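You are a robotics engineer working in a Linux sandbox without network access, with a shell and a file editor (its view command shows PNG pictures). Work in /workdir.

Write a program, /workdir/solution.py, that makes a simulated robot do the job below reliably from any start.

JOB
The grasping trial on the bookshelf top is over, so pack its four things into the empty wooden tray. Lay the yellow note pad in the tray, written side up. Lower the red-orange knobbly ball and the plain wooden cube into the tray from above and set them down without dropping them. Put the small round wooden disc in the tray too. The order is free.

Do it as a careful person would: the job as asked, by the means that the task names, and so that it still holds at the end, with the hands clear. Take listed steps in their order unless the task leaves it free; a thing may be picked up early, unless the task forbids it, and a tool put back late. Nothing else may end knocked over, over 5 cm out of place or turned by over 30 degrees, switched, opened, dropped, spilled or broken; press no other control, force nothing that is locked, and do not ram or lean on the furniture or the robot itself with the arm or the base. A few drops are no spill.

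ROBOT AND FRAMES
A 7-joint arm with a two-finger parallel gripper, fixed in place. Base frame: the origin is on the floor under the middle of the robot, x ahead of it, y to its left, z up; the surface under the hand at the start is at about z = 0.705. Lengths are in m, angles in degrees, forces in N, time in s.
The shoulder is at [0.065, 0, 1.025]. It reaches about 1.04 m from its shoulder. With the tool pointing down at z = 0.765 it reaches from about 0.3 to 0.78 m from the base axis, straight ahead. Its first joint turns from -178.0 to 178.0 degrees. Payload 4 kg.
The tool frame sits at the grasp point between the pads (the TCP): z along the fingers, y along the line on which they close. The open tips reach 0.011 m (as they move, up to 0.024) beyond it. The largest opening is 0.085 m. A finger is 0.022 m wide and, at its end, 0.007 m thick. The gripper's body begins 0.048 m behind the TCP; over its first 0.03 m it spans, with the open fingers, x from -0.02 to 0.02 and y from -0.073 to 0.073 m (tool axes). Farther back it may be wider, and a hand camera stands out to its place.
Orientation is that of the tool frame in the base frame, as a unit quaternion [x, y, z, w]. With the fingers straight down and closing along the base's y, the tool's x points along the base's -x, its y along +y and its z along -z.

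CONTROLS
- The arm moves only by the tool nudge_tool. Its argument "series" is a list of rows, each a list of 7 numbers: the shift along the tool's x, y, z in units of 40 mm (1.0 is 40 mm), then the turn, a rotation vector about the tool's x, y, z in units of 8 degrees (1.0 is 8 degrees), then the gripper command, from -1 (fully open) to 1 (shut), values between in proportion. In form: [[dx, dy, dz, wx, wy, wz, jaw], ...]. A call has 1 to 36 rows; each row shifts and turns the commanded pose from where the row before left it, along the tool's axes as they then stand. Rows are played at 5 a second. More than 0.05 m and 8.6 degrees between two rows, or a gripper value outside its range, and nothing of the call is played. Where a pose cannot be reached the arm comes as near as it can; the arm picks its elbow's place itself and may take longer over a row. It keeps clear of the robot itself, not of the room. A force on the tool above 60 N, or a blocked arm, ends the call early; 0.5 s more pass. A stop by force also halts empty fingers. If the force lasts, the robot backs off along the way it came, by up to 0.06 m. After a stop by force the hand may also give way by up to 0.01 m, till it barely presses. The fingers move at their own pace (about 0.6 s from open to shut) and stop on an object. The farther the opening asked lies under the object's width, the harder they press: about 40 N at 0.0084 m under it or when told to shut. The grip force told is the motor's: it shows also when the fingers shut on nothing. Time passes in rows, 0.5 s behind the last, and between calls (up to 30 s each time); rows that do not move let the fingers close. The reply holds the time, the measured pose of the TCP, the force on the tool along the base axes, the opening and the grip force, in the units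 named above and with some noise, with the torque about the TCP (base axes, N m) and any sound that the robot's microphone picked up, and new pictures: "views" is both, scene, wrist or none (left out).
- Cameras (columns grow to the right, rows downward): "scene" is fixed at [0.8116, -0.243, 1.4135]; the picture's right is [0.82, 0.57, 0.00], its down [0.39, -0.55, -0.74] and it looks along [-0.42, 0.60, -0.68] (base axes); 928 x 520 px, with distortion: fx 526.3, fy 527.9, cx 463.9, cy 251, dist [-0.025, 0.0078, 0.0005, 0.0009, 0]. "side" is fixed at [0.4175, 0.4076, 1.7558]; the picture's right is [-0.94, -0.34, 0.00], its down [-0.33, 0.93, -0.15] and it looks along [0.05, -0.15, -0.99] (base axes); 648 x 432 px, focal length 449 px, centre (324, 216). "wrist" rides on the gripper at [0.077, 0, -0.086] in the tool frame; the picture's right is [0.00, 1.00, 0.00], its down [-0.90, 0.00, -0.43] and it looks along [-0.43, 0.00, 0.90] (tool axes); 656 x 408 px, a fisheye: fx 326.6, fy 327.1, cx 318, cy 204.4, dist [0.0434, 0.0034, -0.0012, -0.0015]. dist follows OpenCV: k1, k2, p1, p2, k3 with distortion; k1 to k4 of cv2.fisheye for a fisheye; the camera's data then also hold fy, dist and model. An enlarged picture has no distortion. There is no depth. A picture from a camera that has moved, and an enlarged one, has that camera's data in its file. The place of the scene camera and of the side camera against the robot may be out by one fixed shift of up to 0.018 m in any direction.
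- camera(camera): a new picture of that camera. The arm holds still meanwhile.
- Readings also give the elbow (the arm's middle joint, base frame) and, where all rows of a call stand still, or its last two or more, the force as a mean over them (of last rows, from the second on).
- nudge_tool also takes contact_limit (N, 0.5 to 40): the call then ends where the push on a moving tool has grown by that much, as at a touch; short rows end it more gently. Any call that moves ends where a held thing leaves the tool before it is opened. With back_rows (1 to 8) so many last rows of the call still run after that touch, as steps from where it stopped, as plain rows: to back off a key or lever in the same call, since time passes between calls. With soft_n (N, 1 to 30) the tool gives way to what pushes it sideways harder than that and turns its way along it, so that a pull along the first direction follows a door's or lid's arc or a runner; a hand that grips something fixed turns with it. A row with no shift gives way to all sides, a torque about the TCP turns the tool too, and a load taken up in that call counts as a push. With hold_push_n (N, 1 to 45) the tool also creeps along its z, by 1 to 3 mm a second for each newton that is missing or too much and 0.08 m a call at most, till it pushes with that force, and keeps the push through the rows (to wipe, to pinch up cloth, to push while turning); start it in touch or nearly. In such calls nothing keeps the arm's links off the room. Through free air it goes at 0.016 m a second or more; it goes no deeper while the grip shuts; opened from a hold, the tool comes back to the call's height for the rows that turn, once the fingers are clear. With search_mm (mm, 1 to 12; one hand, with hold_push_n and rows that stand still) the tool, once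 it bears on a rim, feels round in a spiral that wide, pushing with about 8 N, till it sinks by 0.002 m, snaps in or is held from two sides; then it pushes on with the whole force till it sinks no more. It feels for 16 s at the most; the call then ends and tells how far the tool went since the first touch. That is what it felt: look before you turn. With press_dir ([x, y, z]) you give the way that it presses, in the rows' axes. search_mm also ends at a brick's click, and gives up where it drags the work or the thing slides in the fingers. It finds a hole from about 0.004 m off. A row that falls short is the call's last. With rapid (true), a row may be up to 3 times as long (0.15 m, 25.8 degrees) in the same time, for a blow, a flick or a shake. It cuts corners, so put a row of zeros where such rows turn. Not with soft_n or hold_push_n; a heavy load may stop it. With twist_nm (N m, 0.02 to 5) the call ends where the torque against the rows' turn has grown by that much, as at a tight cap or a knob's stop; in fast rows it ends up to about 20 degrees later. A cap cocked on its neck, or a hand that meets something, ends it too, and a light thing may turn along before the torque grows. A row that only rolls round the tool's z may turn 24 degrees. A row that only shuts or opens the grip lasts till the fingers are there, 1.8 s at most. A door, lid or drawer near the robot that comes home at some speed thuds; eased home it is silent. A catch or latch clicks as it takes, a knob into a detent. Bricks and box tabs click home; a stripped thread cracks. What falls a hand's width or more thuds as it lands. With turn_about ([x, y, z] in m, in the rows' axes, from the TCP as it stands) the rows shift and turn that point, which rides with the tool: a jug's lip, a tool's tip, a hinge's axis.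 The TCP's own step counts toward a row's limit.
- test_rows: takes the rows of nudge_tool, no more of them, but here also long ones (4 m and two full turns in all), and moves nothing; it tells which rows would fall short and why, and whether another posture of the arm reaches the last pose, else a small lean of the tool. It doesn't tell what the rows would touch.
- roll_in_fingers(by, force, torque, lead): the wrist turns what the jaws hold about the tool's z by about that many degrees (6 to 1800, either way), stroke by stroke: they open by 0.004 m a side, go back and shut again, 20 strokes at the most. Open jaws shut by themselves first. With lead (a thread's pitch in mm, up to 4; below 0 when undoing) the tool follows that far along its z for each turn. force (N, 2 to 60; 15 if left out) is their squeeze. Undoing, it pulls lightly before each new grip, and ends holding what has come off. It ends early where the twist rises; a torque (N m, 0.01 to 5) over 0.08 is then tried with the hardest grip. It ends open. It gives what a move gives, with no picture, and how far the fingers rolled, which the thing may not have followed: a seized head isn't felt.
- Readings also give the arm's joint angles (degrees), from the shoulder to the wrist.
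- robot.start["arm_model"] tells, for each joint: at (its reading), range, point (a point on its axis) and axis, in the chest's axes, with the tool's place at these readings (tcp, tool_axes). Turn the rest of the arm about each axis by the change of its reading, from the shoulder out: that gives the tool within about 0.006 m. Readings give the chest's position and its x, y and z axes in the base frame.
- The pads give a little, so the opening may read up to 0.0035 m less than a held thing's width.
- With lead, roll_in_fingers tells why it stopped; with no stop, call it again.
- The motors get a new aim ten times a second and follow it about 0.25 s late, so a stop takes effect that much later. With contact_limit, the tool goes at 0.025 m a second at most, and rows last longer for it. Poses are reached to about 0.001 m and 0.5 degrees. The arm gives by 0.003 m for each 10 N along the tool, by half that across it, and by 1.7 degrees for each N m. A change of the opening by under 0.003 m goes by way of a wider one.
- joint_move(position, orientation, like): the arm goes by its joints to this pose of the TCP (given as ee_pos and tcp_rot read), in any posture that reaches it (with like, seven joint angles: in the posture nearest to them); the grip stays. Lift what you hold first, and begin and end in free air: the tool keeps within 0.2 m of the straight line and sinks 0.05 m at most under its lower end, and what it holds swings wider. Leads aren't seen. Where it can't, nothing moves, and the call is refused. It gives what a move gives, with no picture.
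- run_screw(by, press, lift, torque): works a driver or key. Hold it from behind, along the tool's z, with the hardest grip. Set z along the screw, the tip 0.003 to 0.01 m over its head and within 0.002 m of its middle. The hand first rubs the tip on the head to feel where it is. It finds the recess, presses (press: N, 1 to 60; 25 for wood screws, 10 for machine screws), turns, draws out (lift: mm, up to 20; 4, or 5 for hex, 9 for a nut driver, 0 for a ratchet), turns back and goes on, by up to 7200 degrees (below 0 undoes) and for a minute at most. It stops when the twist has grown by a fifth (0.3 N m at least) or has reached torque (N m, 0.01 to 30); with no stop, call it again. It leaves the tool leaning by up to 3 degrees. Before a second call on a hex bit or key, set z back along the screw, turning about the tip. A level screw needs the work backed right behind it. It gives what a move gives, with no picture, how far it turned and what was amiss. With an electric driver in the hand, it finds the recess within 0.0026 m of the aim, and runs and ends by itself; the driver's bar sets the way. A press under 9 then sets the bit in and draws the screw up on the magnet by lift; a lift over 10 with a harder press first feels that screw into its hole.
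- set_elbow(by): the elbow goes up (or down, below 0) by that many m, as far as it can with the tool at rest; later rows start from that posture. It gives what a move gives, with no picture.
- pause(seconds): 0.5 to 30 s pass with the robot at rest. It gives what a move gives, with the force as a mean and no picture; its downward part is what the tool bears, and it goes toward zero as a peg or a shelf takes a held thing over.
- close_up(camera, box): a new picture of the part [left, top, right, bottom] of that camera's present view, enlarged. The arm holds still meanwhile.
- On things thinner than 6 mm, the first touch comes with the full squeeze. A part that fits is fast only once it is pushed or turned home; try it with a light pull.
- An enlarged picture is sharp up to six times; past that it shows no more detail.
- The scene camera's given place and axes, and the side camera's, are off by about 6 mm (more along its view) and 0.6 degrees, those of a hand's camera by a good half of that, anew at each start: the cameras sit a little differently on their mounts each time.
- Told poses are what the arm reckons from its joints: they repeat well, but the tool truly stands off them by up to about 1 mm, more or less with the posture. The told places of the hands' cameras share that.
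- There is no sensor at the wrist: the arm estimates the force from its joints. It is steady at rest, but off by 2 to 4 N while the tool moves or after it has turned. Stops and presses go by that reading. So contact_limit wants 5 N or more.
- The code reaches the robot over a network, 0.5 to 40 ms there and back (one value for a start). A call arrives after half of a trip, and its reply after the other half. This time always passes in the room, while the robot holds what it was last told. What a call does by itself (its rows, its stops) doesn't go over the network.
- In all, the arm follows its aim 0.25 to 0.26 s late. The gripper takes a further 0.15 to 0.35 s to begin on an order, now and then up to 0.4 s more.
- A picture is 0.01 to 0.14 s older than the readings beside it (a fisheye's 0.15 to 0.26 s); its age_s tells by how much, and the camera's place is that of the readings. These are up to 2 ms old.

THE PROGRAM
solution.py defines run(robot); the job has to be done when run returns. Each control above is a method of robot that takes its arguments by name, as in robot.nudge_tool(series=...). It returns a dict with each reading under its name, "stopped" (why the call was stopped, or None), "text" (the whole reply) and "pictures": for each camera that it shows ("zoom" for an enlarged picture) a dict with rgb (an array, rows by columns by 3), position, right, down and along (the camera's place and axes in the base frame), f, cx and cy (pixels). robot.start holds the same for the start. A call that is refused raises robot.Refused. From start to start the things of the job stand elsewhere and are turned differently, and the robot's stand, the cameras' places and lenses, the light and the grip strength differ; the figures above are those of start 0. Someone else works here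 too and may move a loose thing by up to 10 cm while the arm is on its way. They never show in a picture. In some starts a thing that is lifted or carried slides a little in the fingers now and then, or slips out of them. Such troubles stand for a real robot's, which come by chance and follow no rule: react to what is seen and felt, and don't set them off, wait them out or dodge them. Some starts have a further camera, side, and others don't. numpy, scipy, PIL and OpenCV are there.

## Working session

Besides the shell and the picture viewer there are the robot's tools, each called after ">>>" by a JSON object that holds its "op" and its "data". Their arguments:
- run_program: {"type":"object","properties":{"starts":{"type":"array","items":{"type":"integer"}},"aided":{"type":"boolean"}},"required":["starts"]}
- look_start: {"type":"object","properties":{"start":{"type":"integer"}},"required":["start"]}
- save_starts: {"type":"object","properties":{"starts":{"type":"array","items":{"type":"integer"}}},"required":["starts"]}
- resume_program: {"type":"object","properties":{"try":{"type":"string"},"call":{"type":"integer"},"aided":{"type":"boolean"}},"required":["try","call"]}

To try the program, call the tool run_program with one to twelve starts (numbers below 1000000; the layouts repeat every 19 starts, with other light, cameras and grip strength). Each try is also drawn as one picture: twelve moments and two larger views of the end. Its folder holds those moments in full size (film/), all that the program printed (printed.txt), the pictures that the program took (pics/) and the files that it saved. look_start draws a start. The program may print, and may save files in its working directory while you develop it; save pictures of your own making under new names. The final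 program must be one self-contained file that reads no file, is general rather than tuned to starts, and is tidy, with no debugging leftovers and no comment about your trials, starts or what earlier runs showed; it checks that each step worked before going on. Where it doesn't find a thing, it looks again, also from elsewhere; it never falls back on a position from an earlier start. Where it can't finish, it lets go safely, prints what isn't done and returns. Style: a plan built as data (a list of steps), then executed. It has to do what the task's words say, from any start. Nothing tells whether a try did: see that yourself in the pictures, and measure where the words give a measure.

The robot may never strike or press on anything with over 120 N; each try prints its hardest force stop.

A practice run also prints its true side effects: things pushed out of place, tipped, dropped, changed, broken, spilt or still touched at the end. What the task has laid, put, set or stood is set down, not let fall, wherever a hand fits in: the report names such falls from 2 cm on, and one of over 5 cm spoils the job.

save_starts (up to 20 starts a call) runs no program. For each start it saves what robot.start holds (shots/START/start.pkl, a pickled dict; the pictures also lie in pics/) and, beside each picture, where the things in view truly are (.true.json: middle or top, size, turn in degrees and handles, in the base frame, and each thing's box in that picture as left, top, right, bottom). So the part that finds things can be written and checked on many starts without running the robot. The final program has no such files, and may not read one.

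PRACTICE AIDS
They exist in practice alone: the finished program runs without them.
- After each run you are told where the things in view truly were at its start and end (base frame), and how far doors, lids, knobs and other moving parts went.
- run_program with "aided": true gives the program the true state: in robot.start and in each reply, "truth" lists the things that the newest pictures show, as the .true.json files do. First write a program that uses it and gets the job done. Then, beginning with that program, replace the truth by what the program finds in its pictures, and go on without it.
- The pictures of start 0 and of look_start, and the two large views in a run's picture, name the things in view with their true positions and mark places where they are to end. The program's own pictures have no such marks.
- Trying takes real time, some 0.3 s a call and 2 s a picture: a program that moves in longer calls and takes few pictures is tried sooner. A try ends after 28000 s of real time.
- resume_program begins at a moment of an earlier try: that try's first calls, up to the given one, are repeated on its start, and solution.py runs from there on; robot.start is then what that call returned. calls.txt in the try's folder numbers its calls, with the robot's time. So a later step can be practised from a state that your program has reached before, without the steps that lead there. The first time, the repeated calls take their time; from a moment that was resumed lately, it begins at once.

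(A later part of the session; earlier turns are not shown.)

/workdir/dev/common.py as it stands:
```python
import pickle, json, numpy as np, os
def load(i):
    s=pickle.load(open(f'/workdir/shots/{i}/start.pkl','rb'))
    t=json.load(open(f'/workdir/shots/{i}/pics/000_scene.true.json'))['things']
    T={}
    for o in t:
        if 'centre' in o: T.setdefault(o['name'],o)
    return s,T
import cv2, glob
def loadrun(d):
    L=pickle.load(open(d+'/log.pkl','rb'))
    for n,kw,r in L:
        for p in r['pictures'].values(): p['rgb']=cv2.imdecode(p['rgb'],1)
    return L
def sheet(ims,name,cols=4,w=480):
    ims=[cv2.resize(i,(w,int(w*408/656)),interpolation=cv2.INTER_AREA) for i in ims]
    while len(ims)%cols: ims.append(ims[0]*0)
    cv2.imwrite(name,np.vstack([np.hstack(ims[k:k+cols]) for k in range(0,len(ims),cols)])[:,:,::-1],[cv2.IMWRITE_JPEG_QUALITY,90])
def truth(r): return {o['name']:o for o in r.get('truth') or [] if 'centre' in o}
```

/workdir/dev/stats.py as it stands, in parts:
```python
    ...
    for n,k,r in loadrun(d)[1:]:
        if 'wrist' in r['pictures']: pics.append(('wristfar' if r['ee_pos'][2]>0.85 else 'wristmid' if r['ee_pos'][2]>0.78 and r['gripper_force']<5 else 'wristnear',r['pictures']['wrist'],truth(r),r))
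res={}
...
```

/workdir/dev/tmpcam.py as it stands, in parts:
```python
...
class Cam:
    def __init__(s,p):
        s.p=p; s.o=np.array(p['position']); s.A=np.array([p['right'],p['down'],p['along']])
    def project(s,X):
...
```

```bash
cd /workdir/dev; cat > p2_world.py <<'E'

SHELF_Z = 0.705          # the stated height of the shelf top; the calibration refines it
UP = np.array([0.0, 0.0, 1.0])


class Trouble(Exception):
    """A step did not work out."""


# ---------------------------------------------------------------------------------------------
# The things and their shapes
# ---------------------------------------------------------------------------------------------

@dataclass(frozen=True)
class Kind:
    """What a thing is like. Its tint is log G, log R/G and log G/B, less those of the shelf top."""
    name: str
    form: str
    size: tuple
    tint: tuple

    @property
    def half(self):
        return np.array(self.size) / 2


PAD = Kind("note pad", "box", (0.076, 0.076, 0.011), (0.65, -0.41, -0.10))
CUBE = Kind("wooden cube", "box", (0.05, 0.05, 0.05), (0.66, -0.36, -0.24))
DISC = Kind("wooden disc", "cylinder", (0.039, 0.039, 0.022), (0.50, -0.24, -0.15))
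BALL = Kind("knobbly ball", "ball", (0.062, 0.062, 0.062), (-0.30, 0.46, -0.06))
TRAY = Kind("tray", "tray", (0.26, 0.2, 0.035), (0.37, -0.27, -0.06))
TRAY_WALL, TRAY_FLOOR = 0.01, 0.0055
SHELF_TINT, GREY_TINT = (0.0, 0.0, 0.0), (0.8, -0.46, -0.47)


def unit(vectors):
    return vectors / (np.linalg.norm(vectors, axis=-1, keepdims=True) + 1e-12)


def turned(yaw):
    return Rotation.from_euler("z", yaw, degrees=True).as_matrix()


def heading(vector):
    return np.degrees(np.arctan2(vector[..., 1], vector[..., 0]))


def wrapped(angle):
    return (angle + 180) % 360 - 180


def lattice(*ticks):
    return np.stack(np.meshgrid(*ticks, indexing="ij"), -1)


def circle(count):
    angles = np.arange(count) * 2 * np.pi / count
    return np.stack([np.cos(angles), np.sin(angles), 0 * angles], -1)


def box_edges(half, shows):
    """Points and tangents along each edge of a box for whose two faces shows(face, face) holds."""
    points, tangents = [], []
    for (i, j), signs in product(combinations(range(3), 2), product((-1, 1), repeat=2)):
        if shows((i, signs[0]), (j, signs[1])):
            along = np.eye(3)[3 - i - j]
            middle = half * (signs[0] * np.eye(3)[i] + signs[1] * np.eye(3)[j])
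            for share in np.linspace(-0.88, 0.88, int(20 * (half @ along) / half.max())):
                points.append(middle + share * half * along)
                tangents.append(along)
    return np.array(points), np.array(tangents)


def box_distance(excess):
    """Signed distance to a box, from how far a point lies beyond each pair of its faces."""
    return np.linalg.norm(np.maximum(excess, 0), axis=-1) + np.minimum(excess.max(-1), 0)


@dataclass(frozen=True, eq=False)
class Thing:
    """A thing at a pose; score (0 to 1) tells how well a picture bore that out."""
    kind: Kind
    centre: np.ndarray
    axes: np.ndarray
    score: float = 0.0

    def local(self, points):
        return (points - self.centre) @ self.axes

    def placed(self, points):
        return self.centre + points @ self.axes.T

    def moved(self, step):
        """The thing shifted by step[:3] and turned by the rotation vector step[3:]."""
        return replace(self, centre=self.centre + step[:3],
                       axes=Rotation.from_rotvec(step[3:]).as_matrix() @ self.axes)

    def outline(self, eye):
        """Points and tangents of the edges that show from eye."""
        half, eye = self.kind.half, self.local(eye)
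        if self.kind.form == "ball":
            ring = Rotation.align_vectors([eye], [UP])[0].apply(circle(60))
            sine = half[0] / np.linalg.norm(eye)
            points = half[0] * (ring * np.sqrt(max(1 - sine ** 2, 0)) + unit(eye) * sine)
            tangents = np.cross(unit(eye), ring)
        elif self.kind.form == "cylinder":
            ring, ends = np.tile(circle(48), (2, 1)), np.repeat([UP, -UP], 48, 0)
            points = (ring + ends) * half
            shows = (((eye - points) * ring).sum(1) > 0) | (((eye - points) * ends).sum(1) > 0)
            points, tangents = points[shows], np.cross(UP, ring[shows])
        else:
            points, tangents = box_edges(half, lambda *faces: any(s * eye[i] > half[i] for i, s in faces))
            if self.kind.form == "tray":
                inner = box_edges(half - [TRAY_WALL, TRAY_WALL, 0], lambda *faces: (2, 1) in faces)
                points, tangents = np.vstack([points, inner[0]]), np.vstack([tangents, inner[1]])
        return self.placed(points), tangents @ self.axes.T

    def face(self):
        """Points that show the thing's own colour from above."""
        points = lattice(*[np.linspace(-0.85, 0.85, 9)] * 2, [0.0 if self.kind is BALL else 1.0]).reshape(-1, 3)
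        if self.kind.form in ("ball", "cylinder"):
            points = points[np.hypot(points[:, 0], points[:, 1]) < 0.87]
        return self.placed(points * self.kind.half)

    def distance(self, points):
        """Signed distance of points to the thing; of the tray only the walls count."""
        local, half = self.local(points), self.kind.half
        if self.kind.form == "ball":
            return np.linalg.norm(local, axis=-1) - half[0]
        if self.kind.form == "cylinder":
            across = np.linalg.norm(local[..., :2], axis=-1) - half[0]
        else:
            across = box_distance(np.abs(local[..., :2]) - half[:2])
        if self.kind.form == "tray":
            across = np.abs(across + TRAY_WALL / 2) - TRAY_WALL / 2
        return box_distance(np.stack([across, np.abs(local[..., 2]) - half[2]], -1))

    def covers(self, points, margin=0.0):
        """Whether points lie over or under the thing, grown by margin."""
        local, half = self.local(points)[..., :2], self.kind.half[:2]
        if self.kind.form in ("ball", "cylinder"):
            return np.linalg.norm(local, axis=-1) < half[0] + margin
        return (np.abs(local) < half + margin).all(-1)


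# ---------------------------------------------------------------------------------------------
# The hand's shape
# ---------------------------------------------------------------------------------------------

FULL_OPENING = 0.085


def tip_depth(opening):
    """How far the finger tips reach beyond the TCP; they swing forward as they close."""
    return 0.024 - 0.013 * (opening / FULL_OPENING) ** 2.8


def hand_parts(opening):
    """The hand as boxes (low corner, high corner) in the tool frame, the six finger parts first."""
    y, tip = opening / 2, tip_depth(opening)
    finger = [((-0.011, y, tip - 0.038), (0.011, y + 0.007, tip)),
              ((-0.011, y, tip - 0.040), (0.011, y + 0.015, tip - 0.007)),
              ((-0.020, y, -0.048), (0.020, y + 0.032, tip - 0.040))]
    body = [((-0.020, -0.073, -0.105), (0.020, 0.073, -0.048)),      # linkage
            ((-0.060, -0.040, -0.140), (0.040, 0.040, -0.080)),      # housing
            ((0.040, -0.016, -0.125), (0.108, 0.016, -0.075))]       # camera
    return np.concatenate([finger, np.multiply(finger, [1, -1, 1]), body])


def part_points(part, spacing):
    """Points spread over the faces of a box."""
    counts = np.ceil(np.abs(part[1] - part[0]) / spacing).astype(int) + 1
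    points = lattice(*map(np.linspace, part[0], part[1], counts)).reshape(-1, 3)
    return points[(np.isclose(points, part[0]) | np.isclose(points, part[1])).any(1)]
E
cat > p3_vision.py <<'E'


# ---------------------------------------------------------------------------------------------
# Seeing
# ---------------------------------------------------------------------------------------------

def sample(image, pixels):
    """The image's values at pixels (..., 2); zero outside it."""
    flat = np.clip(pixels, -9, 9999).reshape(-1, 2).astype(np.float32)
    padded = np.pad(flat, ((0, -len(flat) % 512), (0, 0))).reshape(-1, 512, 2)
    values = cv2.remap(np.asarray(image, np.float32), padded, None, cv2.INTER_LINEAR)
    return values.reshape(-1, *image.shape[2:])[:len(flat)].reshape(pixels.shape[:-1] + image.shape[2:])


class View:
    """One picture of a reply. mount is the camera's error: a shift and a turn in its own axes."""

    def __init__(self, reply, camera, mount=np.zeros(6)):
        self.reply, self.picture, self.on_hand = reply, reply["pictures"][camera], camera == "wrist"
        self.set_mount(mount)

    def set_mount(self, mount):
        told = np.column_stack([self.picture[key] for key in ("right", "down", "along")])
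        self.eye = self.picture["position"] + told @ mount[:3]
        self.axes = told @ Rotation.from_rotvec(mount[3:]).as_matrix()

    def project(self, points):
        lens = self.picture
        x, y, z = np.moveaxis((points - self.eye) @ self.axes, -1, 0)
        if lens.get("model") == "fisheye":
            radius = np.hypot(x, y) + 1e-12
            angle = np.minimum(np.arctan2(radius, z), 1.5)
            scale = angle * np.polyval([*lens["dist"][3::-1], 1], angle ** 2) / radius
            x, y = x * scale, y * scale
        else:
            k1, k2, p1, p2, k3 = lens.get("dist", np.zeros(5))
            z = np.maximum(z, np.hypot(x, y) / 1.6 + 1e-9)
            x, y = x / z, y / z
            r2 = x * x + y * y
            scale = np.polyval([k3, k2, k1, 1], r2)
            x, y = (x * scale + 2 * p1 * x * y + p2 * (r2 + 2 * x * x),
                    y * scale + 2 * p2 * x * y + p1 * (r2 + 2 * y * y))
        return np.stack([lens["cx"] + lens["f"] * x, lens["cy"] + lens.get("fy", lens["f"]) * y], -1)

    def at(self, image, points):
        return sample(image, self.project(points))

    @cached_property
    def open_sight(self):
        """1 where the fingers hide nothing."""
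        sight = np.ones(self.picture["rgb"].shape[:2], np.float32)
        if self.on_hand:
            tool = Rotation.from_quat(self.reply["tcp_rot"])
            for part in hand_parts(max(self.reply["opening"], 0))[:6]:
                pixels = self.project(self.reply["ee_pos"] + tool.apply(part_points(part, 0.02)))
                cv2.fillConvexPoly(sight, cv2.convexHull(pixels.astype(np.int32)), 0)
        return cv2.erode(sight, np.ones((7, 7)), borderValue=0)

    @cached_property
    def tint(self):
        """Each pixel's tint; measuring it against the shelf top takes out the light and the colour cast."""
        smooth = cv2.GaussianBlur(np.asarray(self.picture["rgb"], np.float32), (0, 0), 0.8)
        red, green, blue = np.moveaxis(np.log(smooth + 4), -1, 0)
        tint = np.stack([green, red - green, green - blue], -1)
        wood = (tint > [3.6, 0.3, 0.25]).all(-1) & (tint[..., 1] < 0.7)
        return np.float32(tint - (np.median(tint[wood], 0) if wood.mean() > 0.04 else [4.6, 0.46, 0.46]))

    def likeness(self, tint):
        """0 to 1 for each pixel: how near its colour is to tint. Shade counts for little."""
        return np.exp(-0.5 * (((self.tint - np.float32(tint)) / np.float32([0.6, 0.07, 0.07])) ** 2).sum(-1))


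def edge_evidence(view, thing, reach):
    """How strong an edge runs along the thing's outline, up to reach pixels to either side.

    Returns the offsets, the strength (0 to 1) for each outline point and offset, and how many
    pixels each point moves across the outline for a unit step of Thing.moved.
    """
    points, tangents = thing.outline(view.eye)
    shows = view.at(view.open_sight, points) > 0.5
    if shows.mean() < 0.4:
        return None
    points, tangents = points[shows], tangents[shows]
    pixels = view.project(points)
    flow = np.stack([view.project(points + 1e-5 * axis) - pixels for axis in np.eye(3)], -1) / 1e-5
    along = unit(np.einsum("nij,nj->ni", flow, tangents))
    across = along[:, ::-1] * [1, -1]
    shift = np.einsum("ni,nij->nj", across, flow)
    offsets = np.arange(-np.ceil(reach), np.ceil(reach) + 0.1, 0.5)
    spots = pixels[:, None] + offsets[:, None] * across[:, None]

    def contrast(way):
        change = sample(view.tint, spots + way[:, None]) - sample(view.tint, spots - way[:, None])
        return np.linalg.norm(change * [1, 2, 2], axis=-1)

    strength = np.maximum(contrast(across) - contrast(along), 0)
    return offsets, strength / (strength + 0.08), np.hstack([shift, np.cross(points - thing.centre, shift)])


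def snap(view, thing, shift, turn):
    """The thing slid by up to shift and turned by up to turn degrees to where its edges fit best."""
    slides = np.linspace(-shift, shift, 15)
    turns = np.radians(np.linspace(-turn, turn, 11)) if thing.kind.form in ("box", "tray") else [0]
    steps = lattice(slides, slides, [0], [0], [0], turns).reshape(-1, 6)
    travel = 1.5 * (shift + max(turns) * thing.kind.half[0])
    evidence = edge_evidence(view, thing, travel * view.picture["f"] / np.linalg.norm(thing.centre - view.eye))
    if evidence is None:
        return thing
    offsets, strength, motion = evidence
    strength = ndimage.gaussian_filter1d(strength, len(offsets) / 50, axis=1)
    columns = np.clip(np.rint(2 * (steps @ motion.T - offsets[0])).astype(int), 0, len(offsets) - 1)
    return thing.moved(steps[strength[np.arange(len(motion)), columns].sum(1).argmax()])


def polish(view, thing, freedom=(1, 1, 0, 0, 0, 1)):
    """The thing fitted to the nearest edges within a fraction of a pixel, with its score."""
    scale = np.multiply(freedom, [0.002] * 3 + [0.05] * 3)
    for _ in range(4):
        evidence = edge_evidence(view, thing, 4)
        if evidence is None:
            return replace(thing, score=0.0)
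        offsets, strength, motion = evidence
        pull = (strength / (1 - strength)) ** 3 * np.exp(-0.5 * (offsets / 1.5) ** 2) + 1e-9
        miss = pull @ offsets / pull.sum(1)
        support = strength[:, np.abs(offsets) <= 1].max(1)
        weight = support / np.sqrt(1 + miss ** 2)
        system = weight[:, None] * motion * scale
        thing = thing.moved(scale * np.linalg.solve(system.T @ system + np.eye(6), system.T @ (weight * miss)))
    face = thing.face()
    tints = view.at(view.tint, face)[view.at(view.open_sight, face) > 0.5]
    colour = np.sum(np.linalg.norm((tints - thing.kind.tint) / [1.2, 0.13, 0.13], axis=1) < 1) / max(len(tints), 1)
    return replace(thing, score=float(support.mean() * colour))


def template(kind, yaw, cell):
    """A filter that answers to the thing's top, seen from above, set off from what lies round it."""
    border = 0.012
    count = int((np.linalg.norm(kind.half[:2]) + 1.5 * border) / cell)
    points = lattice(*[np.arange(-count, count + 1) * cell] * 2, [0.0])[:, :, 0]
    shape = Thing(kind, np.zeros(3), turned(yaw))
    inside = shape.covers(points)
    ring = shape.covers(points, border) & ~inside
    return np.float32(inside / inside.sum() - 0.6 * ring / ring.sum())


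def detect(view, kind, near, radius, ground, count=4):
    """Fitted poses of kind within radius of near, the best first. ground(point) is the height it stands on."""
    cell = 0.006 if kind is TRAY else 0.003
    ticks = np.arange(-radius - kind.size[0], radius + kind.size[0], cell)
    height = ground(near) + (kind.half[2] if kind is BALL else kind.size[2])
    plane = lattice(near[0] + ticks, near[1] + ticks, [height])[:, :, 0]
    from_above = view.at(view.likeness(kind.tint) * view.open_sight, plane)
    yaws = {"box": range(0, 90, 15), "tray": range(0, 180, 6)}.get(kind.form, [0])
    answers = np.array([cv2.filter2D(from_above, -1, template(kind, yaw, cell)) for yaw in yaws])
    best = np.where(np.linalg.norm((plane - near)[..., :2], axis=-1) <= radius, answers.max(0), 0)
    found = []
    while len(found) < count and best.max() > 0.1:
        i, j = np.unravel_index(best.argmax(), best.shape)
        best[np.linalg.norm(plane - plane[i, j], axis=-1) < 0.7 * kind.size[1]] = 0
        centre = np.array([*plane[i, j, :2], ground(plane[i, j]) + kind.half[2]])
        thing = Thing(kind, centre, turned(yaws[answers[:, i, j].argmax()]))
        shift, turn = (0.025, 8) if kind is TRAY else (0.012, 25)
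        thing = snap(view, snap(view, thing, shift, turn), shift / 3, turn / 3)
        found.append(polish(view, thing))
    return sorted(found, key=lambda thing: -thing.score)


def calibrate(views, near):
    """The hand camera's mount error and the shelf's height that make the wood grain agree in all views."""
    def grain(view, plane, mask):
        light = view.at(view.tint[..., 0], plane) * mask
        fine, broad = (cv2.GaussianBlur(light, (0, 0), s) / (cv2.GaussianBlur(mask, (0, 0), s) + 1e-6)
                       for s in (blur, 3 * blur))
        return fine - broad

    def misfit(millis):
        maps = []
        for view, mask in zip(views, masks):
            view.set_mount(millis[:6] / 1000)
            maps.append((grain(view, patch + UP * millis[6] / 1000, mask)[::2, ::2], mask[::2, ::2] > 0))
        return np.concatenate([(a - b)[in_a & in_b] for (a, in_a), (b, in_b) in combinations(maps, 2)])

    ticks = np.arange(-0.25, 0.25, 0.00125)
    patch = lattice(near[0] + ticks, near[1] + ticks, [SHELF_Z])[:, :, 0]
    masks = []
    for view in views:
        wood = (np.abs(view.tint - [0, -0.02, 0]) < [0.7, 0.17, 0.2]).all(-1) * view.open_sight
        wood = cv2.morphologyEx(np.float32(view.at(wood, patch) > 0.5), cv2.MORPH_CLOSE, np.ones((5, 5)))
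        masks.append(cv2.erode(wood, np.ones((17, 17))))
    millis = np.zeros(7)
    doubt = np.array([3, 3, 3, 5, 5, 5, ZDOUBT])
    for blur in (5, 5, 5, 3, 3, 2, 1.2, 1.2, 1.2, 1.2):
        miss = misfit(millis)
        slope = np.stack([misfit(millis + step) - misfit(millis - step) for step in np.eye(7) / 2], 1)
        spread = 1.5 * np.median(np.abs(miss))
        weight = 1 / (4 * spread ** 2 + miss ** 2) / (4 * blur ** 2)
        millis -= np.linalg.solve(slope.T * weight @ slope + np.diag(1 / doubt ** 2),
                                  slope.T @ (weight * miss) + millis / doubt ** 2)
    misfit(millis)
    return millis[:6] / 1000, SHELF_Z + millis[6] / 1000
ZDOUBT=10
E
cat > lib.py <<'E'
import glob as _g
for _f in sorted(_g.glob('/workdir/dev/p[0-9]_*.py')): exec(compile(open(_f).read(),_f,'exec'))
from common import *
np.set_printoptions(precision=2,suppress=True,linewidth=200)
NAMES={PAD:'note pad',CUBE:'wooden cube',DISC:'wooden disc',BALL:'knobbly ball',TRAY:'block tray'}
E
cat > t_cal.py <<'E'
from lib import *
import time
cal={}
for d in sorted(glob.glob('../runs/00[67]*')):
    L=loadrun(d); R=[r for n,k,r in L[1:] if 'wrist' in r['pictures']]
    T=truth(L[0][2]); mid=np.mean([T[n]['centre'] for n in NAMES.values()],0)
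    t=time.time(); m,z=calibrate([View(r,'wrist') for r in R[:3]],mid); cal[d]=m
    out=[]
    for r in R[4:6]:
        c=np.array(truth(r)['note pad']['centre'])
        for mm in (m*0,m):
            f=detect(View(r,'wrist',mm),PAD,c,0.12,lambda p:0.705)[0]; out.append((f.centre-c)[:2]*1000)
    print(d[-8:],m*1000,round(z*1000-705,2),round(time.time()-t,1),*[o.round(1) for o in out],round(f.score,2))
pickle.dump(cal,open('cal.pkl','wb'))
E
python3 t_cal.py
```

```text
6_start0 [ 4.   -1.59 -2.43  3.32 -2.42 -3.64] 2.26 9.0 [-4.   2.1] [-0.8 -0.2] [-4.2  2.6] [-2.1 -1.5] 0.69
6_start1 [-1.78  1.45  1.12  3.51  4.47  1.47] 1.82 6.9 [-0.7 -0.9] [-1.4 -0.3] [-1.3 -1.5] [-1.9 -0.1] 0.77
6_start5 [ 2.14  0.53 -1.07  1.31 -4.76  1.25] 0.47 7.2 [-0.2  0.1] [ 0.  -0.9] [-1.1  0. ] [-0.4 -1. ] 0.83
_start10 [-0.18 -1.08 -4.67 -2.55 -4.27 -5.98] 3.16 7.0 [-1.4 -2.4] [-0.  -0.7] [ 0.2 -3.3] [-0.2 -1.9] 0.84
_start13 [ 3.09  0.79  0.54 -1.51 -0.42 -0.49] 4.11 6.9 [2.1 2.6] [ 0.4 -0.1] [0.  0.2] [ 2.6 -1.7] 0.41
_start14 [ 3.16  0.88  2.75  0.57  1.02 -0.39] 0.96 7.0 [0.9 3.4] [-0.3  0.2] [3.9 1.4] [-0.4  0.9] 0.86
_start16 [ 3.76 -1.53  3.2   2.72 -9.12 -2.94] -0.09 7.2 [-1.4  0.3] [ 0.1 -1.3] [-0.8 -3.1] [ 0.4 -1.8] 0.75
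_start17 [ 1.6   0.68 -3.99 -0.82  1.14  3.21] 1.68 6.7 [0.8 0.4] [ 1.  -1.4] [-0.5  0.1] [ 0.2 -1.6] 0.76
7_start2 [ 1.03 -0.41 -2.67  2.98 -0.84 -2.94] 1.57 6.8 [-1.5  0.1] [ 0.2 -0.6] [-1.   1.4] [-0.7 -0. ] 0.87
7_start3 [-1.19  4.96 -0.4  -0.89 -3.16  2.46] 0.81 6.7 [ 4.  -1.9] [-0.8 -0.2] [3.1 1.4] [-2.2 -2.1] 0.82
7_start4 [-2.4   2.76  1.39 10.67  0.27 -5.7 ] 1.51 6.7 [ 0.5 -2.1] [-0.2  0.4] [ 1.7 -1.2] [-0.4 -0.2] 0.84
7_start9 [-2.67  2.12  0.02 -4.23  2.64  0.33] 4.09 6.3 [4.  0.1] [0.1 1.8] [1.9 2. ] [-1.5  2.5] 0.19
```

```bash
cd /workdir/dev; sed -i 's/^ZDOUBT=10/ZDOUBT=0.01/' p3_vision.py; python3 t_cal.py; cat > t_det.py <<'E'
from lib import *
import sys
cal=pickle.load(open('cal.pkl','rb'))
res={}; bad=[]
def draw(v,ths):
    im=v.picture['rgb'].copy()
    for th in ths:
        for p in v.project(th.outline(v.eye)[0]): cv2.circle(im,tuple(int(x) for x in np.round(p)),1,(0,0,255),-1)
    return im
for d in sorted(cal):
    L=loadrun(d)
    for i,(n,k,r) in enumerate(L):
        if i==0 or 'wrist' not in r['pictures'] or r['gripper_force']>5: continue
        v=View(r,'wrist',cal[d]); T=truth(r)
        for kind,n in NAMES.items():
            if n not in T: continue
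            c=np.array(T[n]['centre']); uv=v.project(c)
            if abs(uv[0]-318)>(40 if r['ee_pos'][2]<0.85 else 200) or not 40<uv[1]<(350 if r['ee_pos'][2]<0.76 else 225): continue
            if r['ee_pos'][2]<0.85 and np.linalg.norm((c-r['ee_pos'])[:2])>0.01: continue
            g=0.705 if c[2]-kind.half[2]<0.708 else 0.7105
            F=detect(v,kind,c+[0.02,-0.01,0],0.12,lambda p:g)
            ok=[f for f in F if np.linalg.norm(f.centre-c)<0.008]; no=[f for f in F if np.linalg.norm(f.centre-c)>=0.008]
            st='far' if r['ee_pos'][2]>0.85 else 'mid' if r['ee_pos'][2]>0.76 else 'low'
            R=Rotation.from_quat(r['tcp_rot']).as_matrix()
            e=(R.T@(ok[0].centre-c)*1000)[:2] if ok else [np.nan]*2
            ey=(heading(ok[0].axes[:,0])-T[n]['yaw']+45)%90-45 if ok and kind.form in('box','tray') else 0
            a,b=ok[0].score if ok else 0,no[0].score if no else 0
            res.setdefault((n,st,g>0.706),[]).append([a,b,abs(e[0]),abs(e[1]),abs(ey)])
            if a<0.5 or b>0.45 or abs(e[1])>2.5:
                im=draw(v,ok[:1]+no[:1]); cv2.putText(im,f'{d[-7:]} {i} {n} {a:.2f} {b:.2f} {np.round(e,1)}',(5,25),0,0.7,(0,255,0),2); bad.append((a-b,im))
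for k in sorted(res):
    v=np.array(res[k]); print(f'{str(k):34}{len(v):3}','true',np.percentile(v[:,0],[0,10,50]),'false',np.percentile(v[:,1],[50,100]),'ex',np.nanpercentile(v[:,2],[50,100]),'ey',np.nanpercentile(v[:,3],[50,100]),'yaw',v[:,4].max().round(1))
print(len(bad)); bad.sort(key=lambda x:x[0])
if bad: sheet([b[1] for b in bad[:12]],'v1.jpg',4,450)
E
python3 t_det.py
```

```text
6_start0 [ 3.88 -2.01 -0.67  2.86 -1.95 -3.64] 0.0 8.5 [-4.   2.1] [-0.8 -0.5] [-4.2  2.6] [-1.3 -1. ] 0.75
6_start1 [-1.78  1.06  2.84  3.1   4.57  1.47] 0.0 6.4 [-0.7 -0.9] [-1.4 -0.4] [-1.3 -1.5] [-1.7 -0.4] 0.78
6_start5 [ 2.16  0.36 -0.46  1.1  -4.92  1.51] 0.0 6.4 [-0.2  0.1] [ 0.  -0.9] [-1.1  0. ] [-0.4 -0.9] 0.83
_start10 [-0.1  -1.86 -1.66 -3.54 -5.03 -4.25] 0.0 6.9 [-1.4 -2.4] [-0.2 -0.8] [ 0.2 -3.3] [ 0.2 -1.5] 0.84
_start13 [ 2.94 -0.29  2.32 -3.96 -0.06  0.19] 0.0 6.9 [2.1 2.6] [ 0.4 -0.2] [0.  0.2] [ 2.1 -1.7] 0.47
_start14 [3.05 0.76 3.23 0.38 1.28 0.05] 0.0 6.7 [0.9 3.4] [-0.3  0.2] [3.9 1.4] [-0.5  0.9] 0.86
_start16 [ 3.74 -1.48  3.06  2.79 -9.03 -3.01] -0.0 6.6 [-1.4  0.3] [ 0.1 -1.3] [-0.8 -3.1] [ 0.4 -1.8] 0.74
_start17 [ 1.68  0.22 -1.86 -1.29  0.45  4.55] 0.0 6.4 [0.8 0.4] [ 0.8 -1.5] [-0.5  0.1] [ 0.3 -1.6] 0.77
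7_start2 [ 0.99 -0.82 -1.28  2.44 -0.53 -3.27] 0.0 6.7 [-1.5  0.1] [ 0.2 -0.6] [-1.   1.4] [-0.4 -0.2] 0.87
7_start3 [-1.16  4.75  0.52 -1.13 -3.32  2.67] 0.0 6.6 [ 4.  -1.9] [-1.  -0.3] [3.1 1.4] [-1.9 -2.1] 0.83
7_start4 [-2.49  2.51  2.74 10.5   0.52 -5.69] 0.0 6.9 [ 0.5 -2.1] [-0.2  0.4] [ 1.7 -1.2] [-0.3 -0.1] 0.83
7_start9 [-2.72  1.09  4.37 -5.28  2.88  0.09] 0.0 6.9 [4.  0.1] [-0.4  1.7] [1.9 2. ] [-1.3  1.1] 0.24
('block tray', 'far', False)       64 true [0.   0.48 0.59] false [0.08 0.27] ex [0.85 3.03] ey [0.45 5.33] yaw 1.1
('knobbly ball', 'far', False)     23 true [0.35 0.38 0.6 ] false [0.   0.14] ex [1.7  3.15] ey [1.1  4.42] yaw 0.0
('knobbly ball', 'far', True)      32 true [0.43 0.57 0.66] false [0. 0.] ex [1.7  2.76] ey [0.88 5.55] yaw 0.0
('knobbly ball', 'low', False)     12 true [0.32 0.38 0.53] false [0. 0.] ex [1.12 2.5 ] ey [0.8  3.69] yaw 0.0
('knobbly ball', 'low', True)       6 true [0.55 0.57 0.62] false [0. 0.] ex [0.92 1.23] ey [1.19 2.32] yaw 0.0
('knobbly ball', 'mid', True)       1 true [0.43 0.43 0.43] false [0. 0.] ex [0.04 0.04] ey [0.24 0.24] yaw 0.0
('note pad', 'far', False)         15 true [0.69 0.86 0.89] false [0.12 0.3 ] ex [0.66 1.24] ey [0.47 1.8 ] yaw 1.6
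('note pad', 'far', True)          48 true [0.74 0.84 0.86] false [0.17 0.32] ex [1.1  2.66] ey [0.58 3.59] yaw 0.7
('note pad', 'low', False)         13 true [0.22 0.3  0.63] false [0.1  0.22] ex [0.92 2.5 ] ey [0.71 1.95] yaw 0.5
('note pad', 'mid', False)         15 true [0.25 0.47 0.83] false [0.11 0.29] ex [0.87 2.41] ey [0.57 2.82] yaw 0.9
('wooden cube', 'far', False)      38 true [0.18 0.71 0.84] false [0.07 0.43] ex [0.78 2.86] ey [0.59 2.4 ] yaw 2.3
('wooden cube', 'far', True)       12 true [0.66 0.67 0.71] false [0.13 0.26] ex [0.87 1.63] ey [0.54 1.74] yaw 0.7
('wooden cube', 'low', False)      12 true [0.49 0.59 0.75] false [0.15 0.3 ] ex [1.69 2.58] ey [0.38 2.7 ] yaw 1.4
('wooden cube', 'mid', False)       1 true [0.8 0.8 0.8] false [0.2 0.2] ex [2.38 2.38] ey [0.4 0.4] yaw 0.1
('wooden disc', 'far', False)      37 true [0.13 0.76 0.85] false [0.   0.39] ex [0.73 2.18] ey [0.87 2.9 ] yaw 0.0
('wooden disc', 'far', True)       36 true [0.   0.71 0.76] false [0.28 0.37] ex [0.77 1.77] ey [0.38 1.41] yaw 0.0
('wooden disc', 'low', False)      12 true [0.58 0.71 0.74] false [0.23 0.31] ex [1.36 3.14] ey [0.78 1.58] yaw 0.0
('wooden disc', 'mid', False)      12 true [0.59 0.71 0.74] false [0.21 0.3 ] ex [1.02 2.55] ey [0.84 1.82] yaw 0.0
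45
```

View /workdir/dev/v1.jpg

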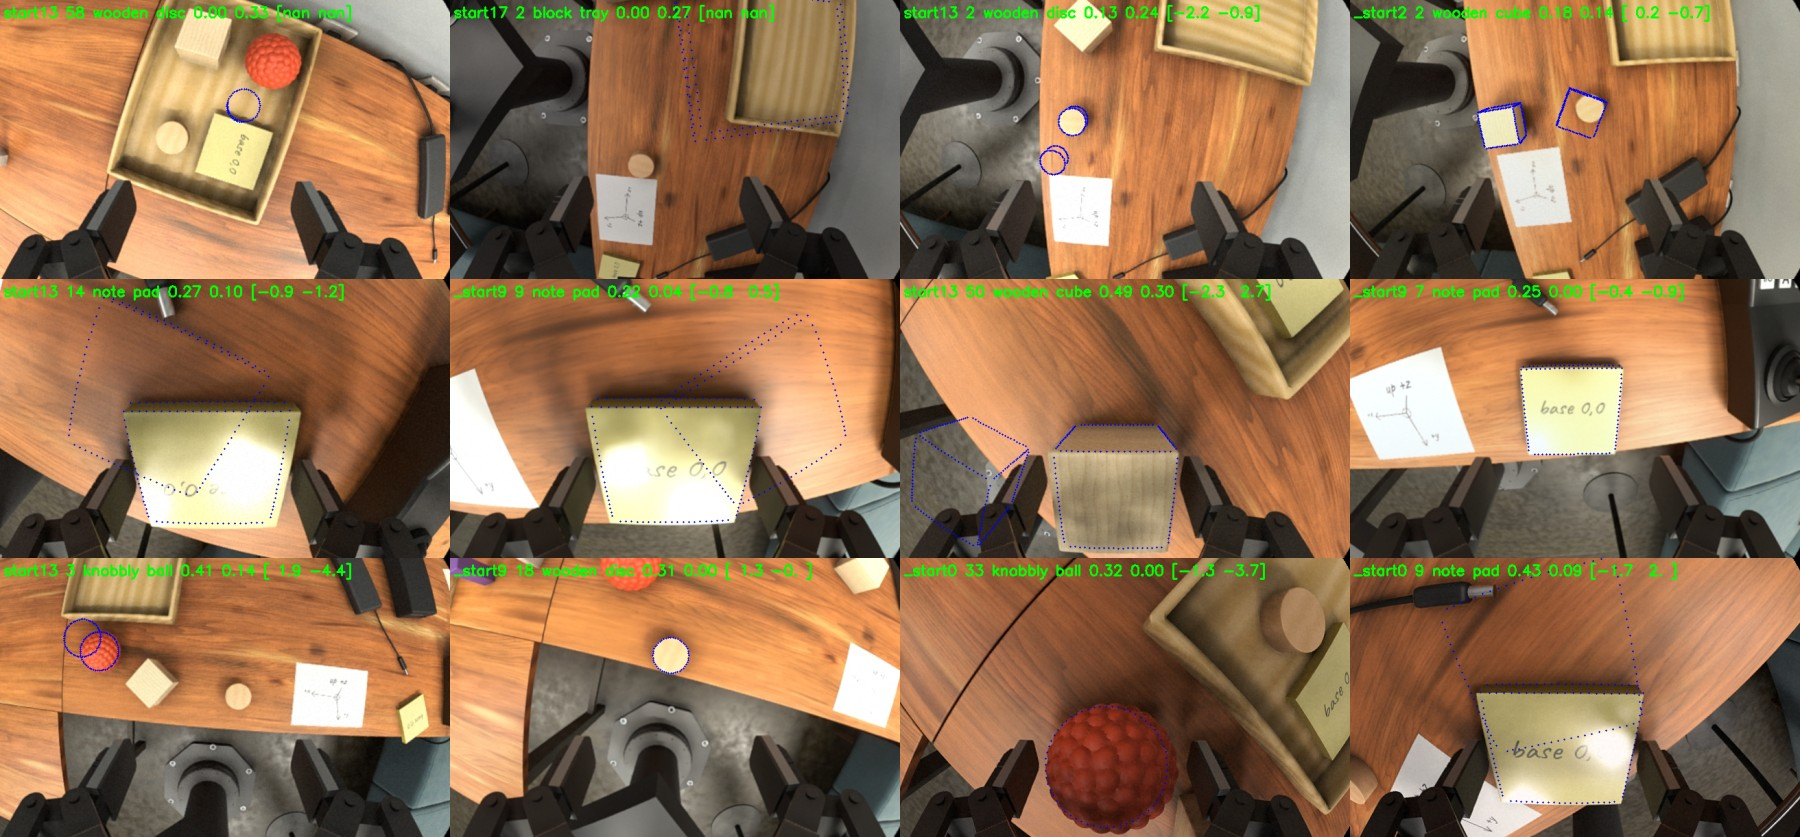

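```bash
cd /workdir/dev; cat > t_true.py <<'E'
from lib import *
from scipy.optimize import minimize
import sys
def true_mount(L,m0,withf=False):
    obs=[]
    for i,(n,k,r) in enumerate(L):
        if i==0 or 'wrist' not in r['pictures'] or r['gripper_force']>5: continue
        v=View(r,'wrist',m0); T=truth(r)
        for kind in (PAD,CUBE,DISC):
            n=NAMES[kind]
            if n not in T: continue
            c=np.array(T[n]['centre']); g=0.705 if c[2]-kind.half[2]<0.708 else 0.7105; c[2]=g+kind.half[2]
            if np.linalg.norm(c-v.eye)>0.4: continue
            th=Thing(kind,c,turned(T[n]['yaw'])); f=snap(v,th,0.005,2)
            best=max((polish(v,polish(v,f.moved(np.r_[unit(v.eye-f.centre)*dz,0,0,0]),(1,1,1,0,0,1)),(1,1,1,0,0,1)) for dz in (-0.004,0,0.004,0.008)),key=lambda t:t.score)
            if best.score>0.3: obs.append((v,th.placed(circle(8)*0.03+UP*kind.half[2]),v.project(best.placed(circle(8)*0.03+UP*kind.half[2])),kind))
    def res(m):
        o=[]
        for v,X,uv,kind in obs:
            v.set_mount(m[:6]/1000); e=(v.project(X)-[318,204.4])*(1+(m[6]/100 if withf else 0))+[318,204.4]-uv
            o.append(e.ravel() if kind is not DISC else np.repeat(e.mean(0),8))
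        return np.concatenate(o)
    s=least_squares(res,np.r_[m0*1000,0],loss='soft_l1')
    return s.x,np.median(np.abs(s.fun))
if __name__=='__main__':
    cal=pickle.load(open('cal.pkl','rb')); tm={}
    for d in sorted(cal):
        L=loadrun(d); m,e=true_mount(L,cal[d]); m2,e2=true_mount(L,m[:6]/1000,True); tm[d]=m[:6]/1000
        print(d[-8:],m[:6].round(1),round(e,2),'| f',m2.round(1),round(e2,2))
    pickle.dump(tm,open('truecal.pkl','wb'))
E
python3 t_true.py
```

```text
6_start0 [ 3.8 -3.4  2.2  2.9 -1.6 -2.2] 0.39 | f [ 3.8 -3.4  2.1  2.7 -1.6 -2.1  0. ] 0.37
6_start1 [-2.9 -1.1  3.7  0.9 11.6 -1.6] 0.4 | f [-2.9 -1.1  3.8  0.9 11.5 -1.5 -0. ] 0.42
6_start5 [ 2.  -0.8  0.  -1.  -4.5 -1.9] 0.38 | f [ 1.9 -0.8 -0.1 -0.7 -3.9 -2.2 -0. ] 0.4
_start10 [-0.2 -2.9 -2.6 -4.9 -7.2  1.5] 0.49 | f [-0.2 -2.9 -2.5 -5.2 -7.5  1.6 -0.1] 0.5
_start13 [ 1.1 -1.7  7.7 -5.   2.6 -3. ] 0.62 | f [ 1.1 -1.8  8.7 -5.6  2.1 -3.5 -0.4] 0.63
_start14 [ 3.  -1.4  4.4 -5.1  0.4  0.6] 0.42 | f [ 3.  -1.5  4.5 -5.6  0.5  0.9 -0.1] 0.45
_start16 [ 1.7 -3.   4.3  2.7 -3.8 -9. ] 0.59 | f [ 1.7 -3.1  3.6  2.2 -3.8 -8.8  0.3] 0.58
_start17 [ 0.3 -0.8 -0.2 -2.8  1.3 -4.7] 0.4 | f [ 0.3 -0.6  0.2 -1.7  1.3 -4.4 -0.1] 0.36
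7_start2 [-0.2 -1.8 -1.4  1.4  4.1 -8.8] 0.34 | f [-0.2 -1.8 -1.2  1.4  4.1 -8.7 -0.1] 0.37
7_start3 [-1.6  1.8  2.4 -5.  -2.5  7.6] 0.49 | f [-1.6  1.8  2.5 -5.  -2.5  7.9 -0. ] 0.46
7_start4 [-2.1  2.   4.3  6.7 -0.9 -1.3] 0.58 | f [-2.2  1.7  3.   5.9 -0.3 -1.2  0.5] 0.54
7_start9 [-1.4 -0.   8.3 -7.6 -2.4  1.5] 0.45 | f [-1.2 -0.1  7.5 -7.7 -3.2  1.8  0.3] 0.4
```

```bash
cd /workdir/dev; cat > t_fing.py <<'E'
from lib import *
tm=pickle.load(open('truecal.pkl','rb')); ims=[]
for d in sorted(tm)[3:6]:
    L=loadrun(d); r=[r for n,k,r in L[1:] if 'wrist' in r['pictures']][3]
    v=View(r,'wrist',tm[d]); R=Rotation.from_quat(r['tcp_rot']).as_matrix()
    im=cv2.resize(v.picture['rgb'],None,fx=4,fy=4,interpolation=cv2.INTER_CUBIC)
    for s in (-1,1):
        th=Thing(Kind('f','box',(0.022,0.007,0.038),(0,0,0)),r['ee_pos']+R@[0,s*(r['opening']/2+0.0035),0.011-0.019],R)
        for p in v.project(th.outline(v.eye)[0]): cv2.circle(im,tuple(int(x) for x in np.round(p*4+1.5)),1,(0,255,255),-1)
    ims.append(np.vstack([im[920:1400,460:900],im[920:1400,1650:2090]]))
cv2.imwrite('v1.jpg',np.hstack(ims)[:,:,::-1])
E
python3 t_fing.py
```

```text
(no output)
```

View /workdir/dev/v1.jpg

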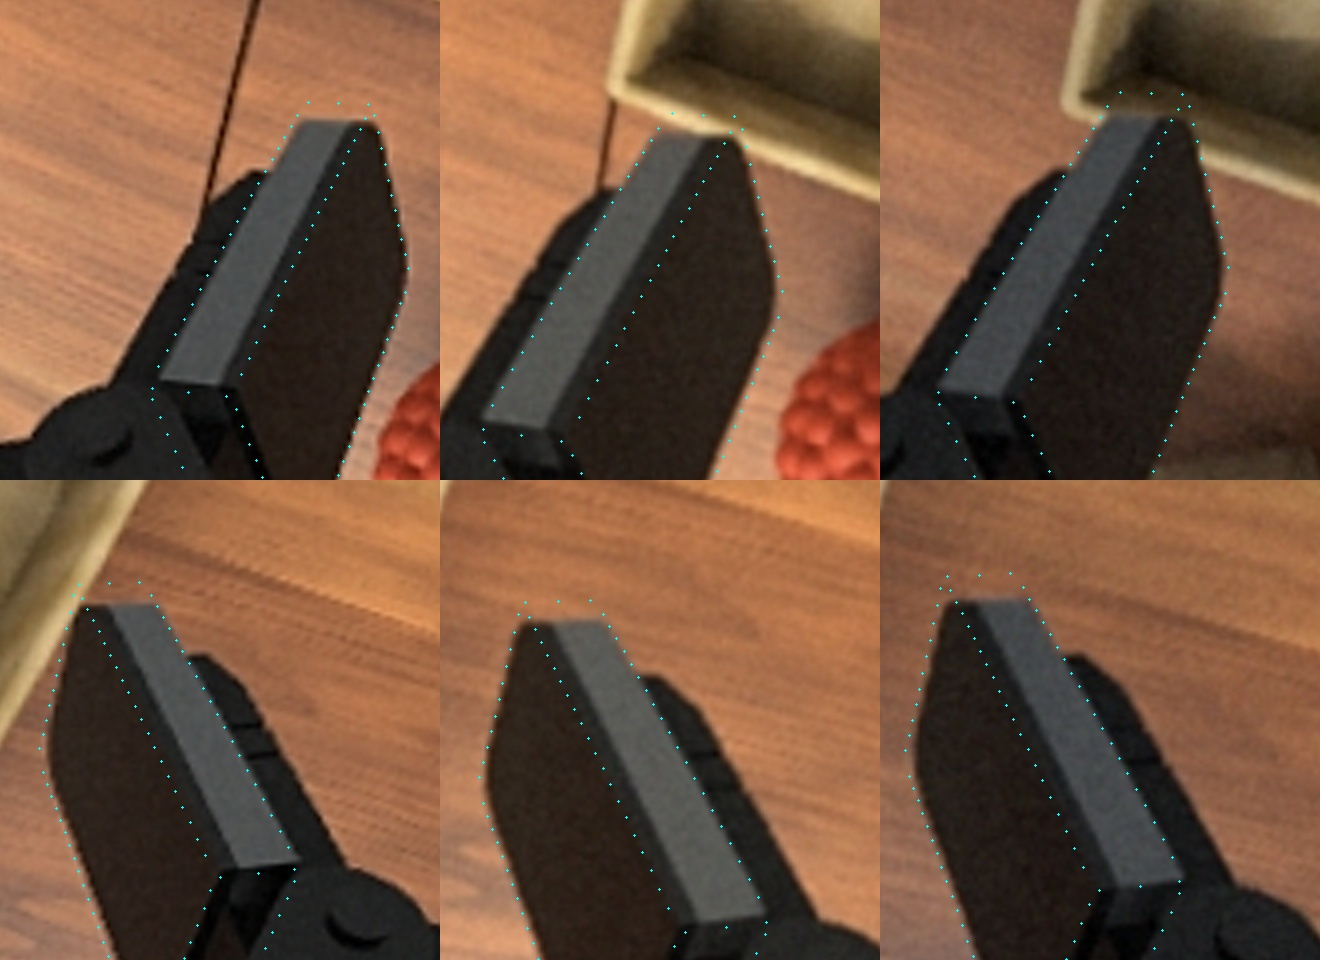

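```bash
cd /workdir/dev; cat > t_fing2.py <<'E'
from lib import *
tm=pickle.load(open('truecal.pkl','rb'))
V=[]
for d in sorted(tm):
    L=loadrun(d)
    for r in [r for n,k,r in L[1:] if 'wrist' in r['pictures'] and r['opening']>0.084 and r['ee_pos'][2]>0.85][:6]:
        V.append((View(r,'wrist',tm[d]),Rotation.from_quat(r['tcp_rot']).as_matrix(),r))
def prof(a,b,way,rng):
    out=[]
    for v,R,r in V:
        P=np.linspace(a,b,12)[None]+rng[:,None,None]*np.array(way)
        P=P/1000+[0,0.0425,0]
        out.append(np.mean([v.at(v.tint[...,0],r['ee_pos']+(P*[1,s,1])@R.T).mean(1) for s in(-1,1)],0))
    g=np.abs(np.diff(out,axis=1)); pk=(rng[1:]+rng[:-1])[g.argmax(1)]/2
    print(np.percentile(pk,[10,50,90]), g.max(1).mean().round(3))
prof([11,2.5,0],[11,6,0],[0,0,1],np.arange(4,13,0.25))
prof([-8,0.3,0],[8,0.3,0],[0,0,1],np.arange(4,14,0.25))
prof([-11,0,-20],[-11,0,4],[0,1,0],np.arange(-2,2,0.1))
prof([11,0,-22],[11,0,6],[0,1,0],np.arange(0,4,0.1))
prof([11,0,-22],[11,0,-4],[0,1,0],np.arange(5,9,0.1))
prof([11,3,0],[11,6,0],[0,0,1],np.arange(-30,-22,0.2))
E
python3 t_fing2.py
```

```text
[6.65 7.62 9.6 ] 0.058
[ 8.38 10.62 12.38] 0.078
[-0.44  0.55  1.24] 0.063
[0.95 1.7  2.55] 0.054
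[5.86 7.   7.84] 0.069
[-27.5 -26.5 -25.7] 0.175
```

```bash
cd /workdir/dev; sed -i 's/print(np.percentile(pk.*/print(np.median(pk.reshape(-1,6),1), np.median(pk).round(2), np.median(np.std(pk.reshape(-1,6),1)).round(2))/' t_fing2.py; python3 t_fing2.py
```

```text
[6.62 7.62 8.75 8.25 8.25 8.38 7.75 8.12 7.25 7.38 7.38 8.25] 7.62 1.03
[10.38 11.12 10.88 11.    8.38 10.38 10.62 11.   11.25 10.25 11.25 11.75] 10.62 1.26
[0.65 1.2  0.25 0.4  0.05 0.6  0.9  0.55 0.75 0.55 0.1  0.6 ] 0.55 0.59
[1.5  0.9  1.7  2.3  1.5  1.8  2.15 2.05 1.65 1.95 1.2  1.45] 1.7 0.59
[6.8  6.6  6.8  7.05 6.8  7.35 7.2  7.1  6.6  7.2  6.65 6.25] 7.0 0.68
[-27.4 -26.5 -26.6 -26.1 -26.3 -26.9 -26.8 -26.4 -26.7 -26.8 -26.6 -26.1] -26.5 0.64
```

```bash
cd /workdir/dev; python3 -c "
from lib import *
for d in ['../runs/006_start0','../runs/007_start13']:
  L=loadrun(d)
  for r in [r for n,k,r in L if 'wrist' in r['pictures']][:9]:
    v=View(r,'wrist'); R=Rotation.from_quat(r['tcp_rot']).as_matrix()
    g=v.picture['rgb'][:,:,0].astype(float)
    row=np.abs(np.diff(g[296:304].mean(0)))
    print(R.T@(v.eye-r['ee_pos'])*1000, Rotation.from_matrix(R.T@v.axes).as_euler('xyz',degrees=True), r['opening'], 185+row[185:220].argmax(), 410+row[410:450].argmax(), v.picture['age_s'])
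"
```

```text
[ 77.6  -0.8 -87. ] [-25.47   0.03  90.02] 0.0851 202 418 0.208
[ 76.67  -1.33 -86.95] [-25.41   0.1   89.97] 0.0851 203 417 0.227
[ 76.13   0.02 -87.34] [-25.46   0.02  90.05] 0.0851 204 418 0.239
[ 76.5    0.92 -86.9 ] [-25.43   0.1   90.02] 0.0851 202 418 0.24
[ 76.39  -0.11 -87.16] [-25.58  -0.01  90.03] 0.0851 202 418 0.239
[ 75.84   0.63 -87.35] [-25.4    0.08  89.98] 0.0851 202 417 0.23
[ 76.25   0.51 -86.75] [-25.59   0.01  90.03] 0.0851 202 412 0.24
[ 76.03   0.73 -86.89] [-25.49  -0.07  89.99] 0.0851 202 418 0.235
[ 76.13   0.93 -86.99] [-25.46   0.01  90.  ] 0.0762 209 410 0.231
[ 75.6  -0.1 -87. ] [-25.48   0.01  89.93] 0.0853 198 423 0.231
[ 75.71   0.39 -87.18] [-25.46   0.05  89.98] 0.0853 208 423 0.239
[ 77.88   1.19 -86.68] [-25.5   -0.    89.88] 0.0853 198 423 0.236
[ 78.08  -0.48 -86.89] [-25.51  -0.06  89.95] 0.0853 198 410 0.223
[ 77.62   1.02 -86.48] [-25.5    0.05  89.89] 0.0853 198 423 0.245
[ 78.11   0.33 -86.78] [-25.42   0.    89.98] 0.0853 198 423 0.221
[ 76.68   1.11 -87.18] [-25.44  -0.02  89.9 ] 0.0853 198 423 0.249
[ 76.72   1.29 -86.93] [-25.39  -0.06  89.99] 0.086 198 418 0.228
[ 78.28   0.24 -86.71] [-25.51   0.01  89.97] 0.0853 198 423 0.231
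```

```bash
cd /workdir/dev; cat > t_true2.py <<'E'
from lib import *
tm=pickle.load(open('truecal.pkl','rb')); V=[]; out={}
for d in sorted(tm):
    L=loadrun(d); obs=[]
    for i,(n,k,r) in enumerate(L):
        if i==0 or 'wrist' not in r['pictures'] or r['gripper_force']>5: continue
        v=View(r,'wrist',tm[d]); T=truth(r)
        for kind in (PAD,CUBE):
            n=NAMES[kind]
            if n not in T: continue
            c=np.array(T[n]['centre']); g=0.705 if c[2]-kind.half[2]<0.708 else 0.7105; c[2]=g+kind.half[2]
            if np.linalg.norm(c-v.eye)>0.4: continue
            th=Thing(kind,c,turned(T[n]['yaw'])); f=snap(v,th,0.005,2)
            best=polish(v,polish(v,f,(1,1,1,0,0,1)),(1,1,1,0,0,1))
            if best.score>0.2: obs.append((v,th.placed(circle(8)*0.03+UP*kind.half[2]),v.project(best.placed(circle(8)*0.03+UP*kind.half[2])),r))
    def setm(v,r,m):
        v.set_mount(np.r_[0,0,0,m[3:6]]/1000); v.eye=r['ee_pos']+Rotation.from_quat(r['tcp_rot']).apply(m[:3]/1000)
    def res(m):
        o=[]
        for v,X,uv,r in obs:
            setm(v,r,m); o.append((v.project(X+np.r_[m[6:8],0]/1000)-uv).ravel())
        return np.concatenate(o)
    s=least_squares(res,np.r_[77,0,-87,0,0,0,0,0.],loss='soft_l1'); out[d]=s.x
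    print(d[-8:],s.x.round(1),np.median(np.abs(s.fun)).round(2))
    for r in [r for n,k,r in L[1:] if 'wrist' in r['pictures'] and r['opening']>0.084 and r['ee_pos'][2]>0.85][:6]:
        v=View(r,'wrist'); setm(v,r,s.x); V.append((v,Rotation.from_quat(r['tcp_rot']).as_matrix(),r))
pickle.dump(out,open('truecal2.pkl','wb'))
src=open('t_fing2.py').read(); exec(src[src.index('def prof'):])
E
python3 t_true2.py
```

```text
6_start0 [ 78.4   3.2 -83.5   2.5  -1.   -4.1  -0.1   0.3] 0.31
6_start1 [ 75.2  -3.  -83.3   2.2  10.   -2.3  -0.2   0.4] 0.31
6_start5 [ 76.5   1.1 -86.6   0.7  -1.6  -2.6   0.   -0.5] 0.35
_start10 [ 80.9   0.4 -88.   -5.7  -7.6   0.8  -0.1   0.3] 0.31
_start13 [ 75.6   3.  -79.1  -3.8  -1.1  -3.6   0.4   0.3] 0.49
_start14 [ 76.2   3.3 -82.1  -5.2  -0.4   1.    0.3   0.6] 0.45
_start16 [ 76.6   2.8 -81.5   1.7  -6.1  -8.7  -1.   -0.8] 0.39
_start17 [ 76.7   1.2 -86.7  -0.6   0.8  -3.7  -0.3  -0.3] 0.4
7_start2 [ 78.9   0.6 -87.3   1.    3.3  -8.   -0.2  -0.1] 0.4
7_start3 [ 73.2  -1.4 -85.6  -4.9  -3.7   7.8  -0.3   0.2] 0.43
7_start4 [ 74.3  -2.7 -83.5   6.5   0.5  -1.5   0.4   0. ] 0.38
7_start9 [ 74.6  -2.1 -79.5  -7.4  -0.4   1.5   0.4  -0. ] 0.46
[7.12 7.25 7.12 8.38 7.88 8.12 6.62 6.62 7.38 7.38 8.25 8.12] 7.62 0.35
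[10.88 11.62 10.62 10.88 10.12 10.38 10.38 10.88 11.38 10.38 11.12 11.12] 10.88 0.23
[ 0.05 -0.2   0.05  0.5   0.55  0.85  0.2   0.15  0.25  0.65  0.4   0.65] 0.35 0.23
[1.45 1.8  1.35 2.2  2.05 2.2  1.35 1.1  1.75 1.75 1.7  1.55] 1.65 0.08
[6.8  6.65 6.65 7.3  7.55 7.75 6.6  6.3  6.65 7.25 7.15 7.  ] 7.05 0.1
[-26.9 -26.7 -27.1 -26.1 -26.7 -26.1 -27.3 -27.2 -26.9 -26.8 -26.  -26.1] -26.7 0.13
```

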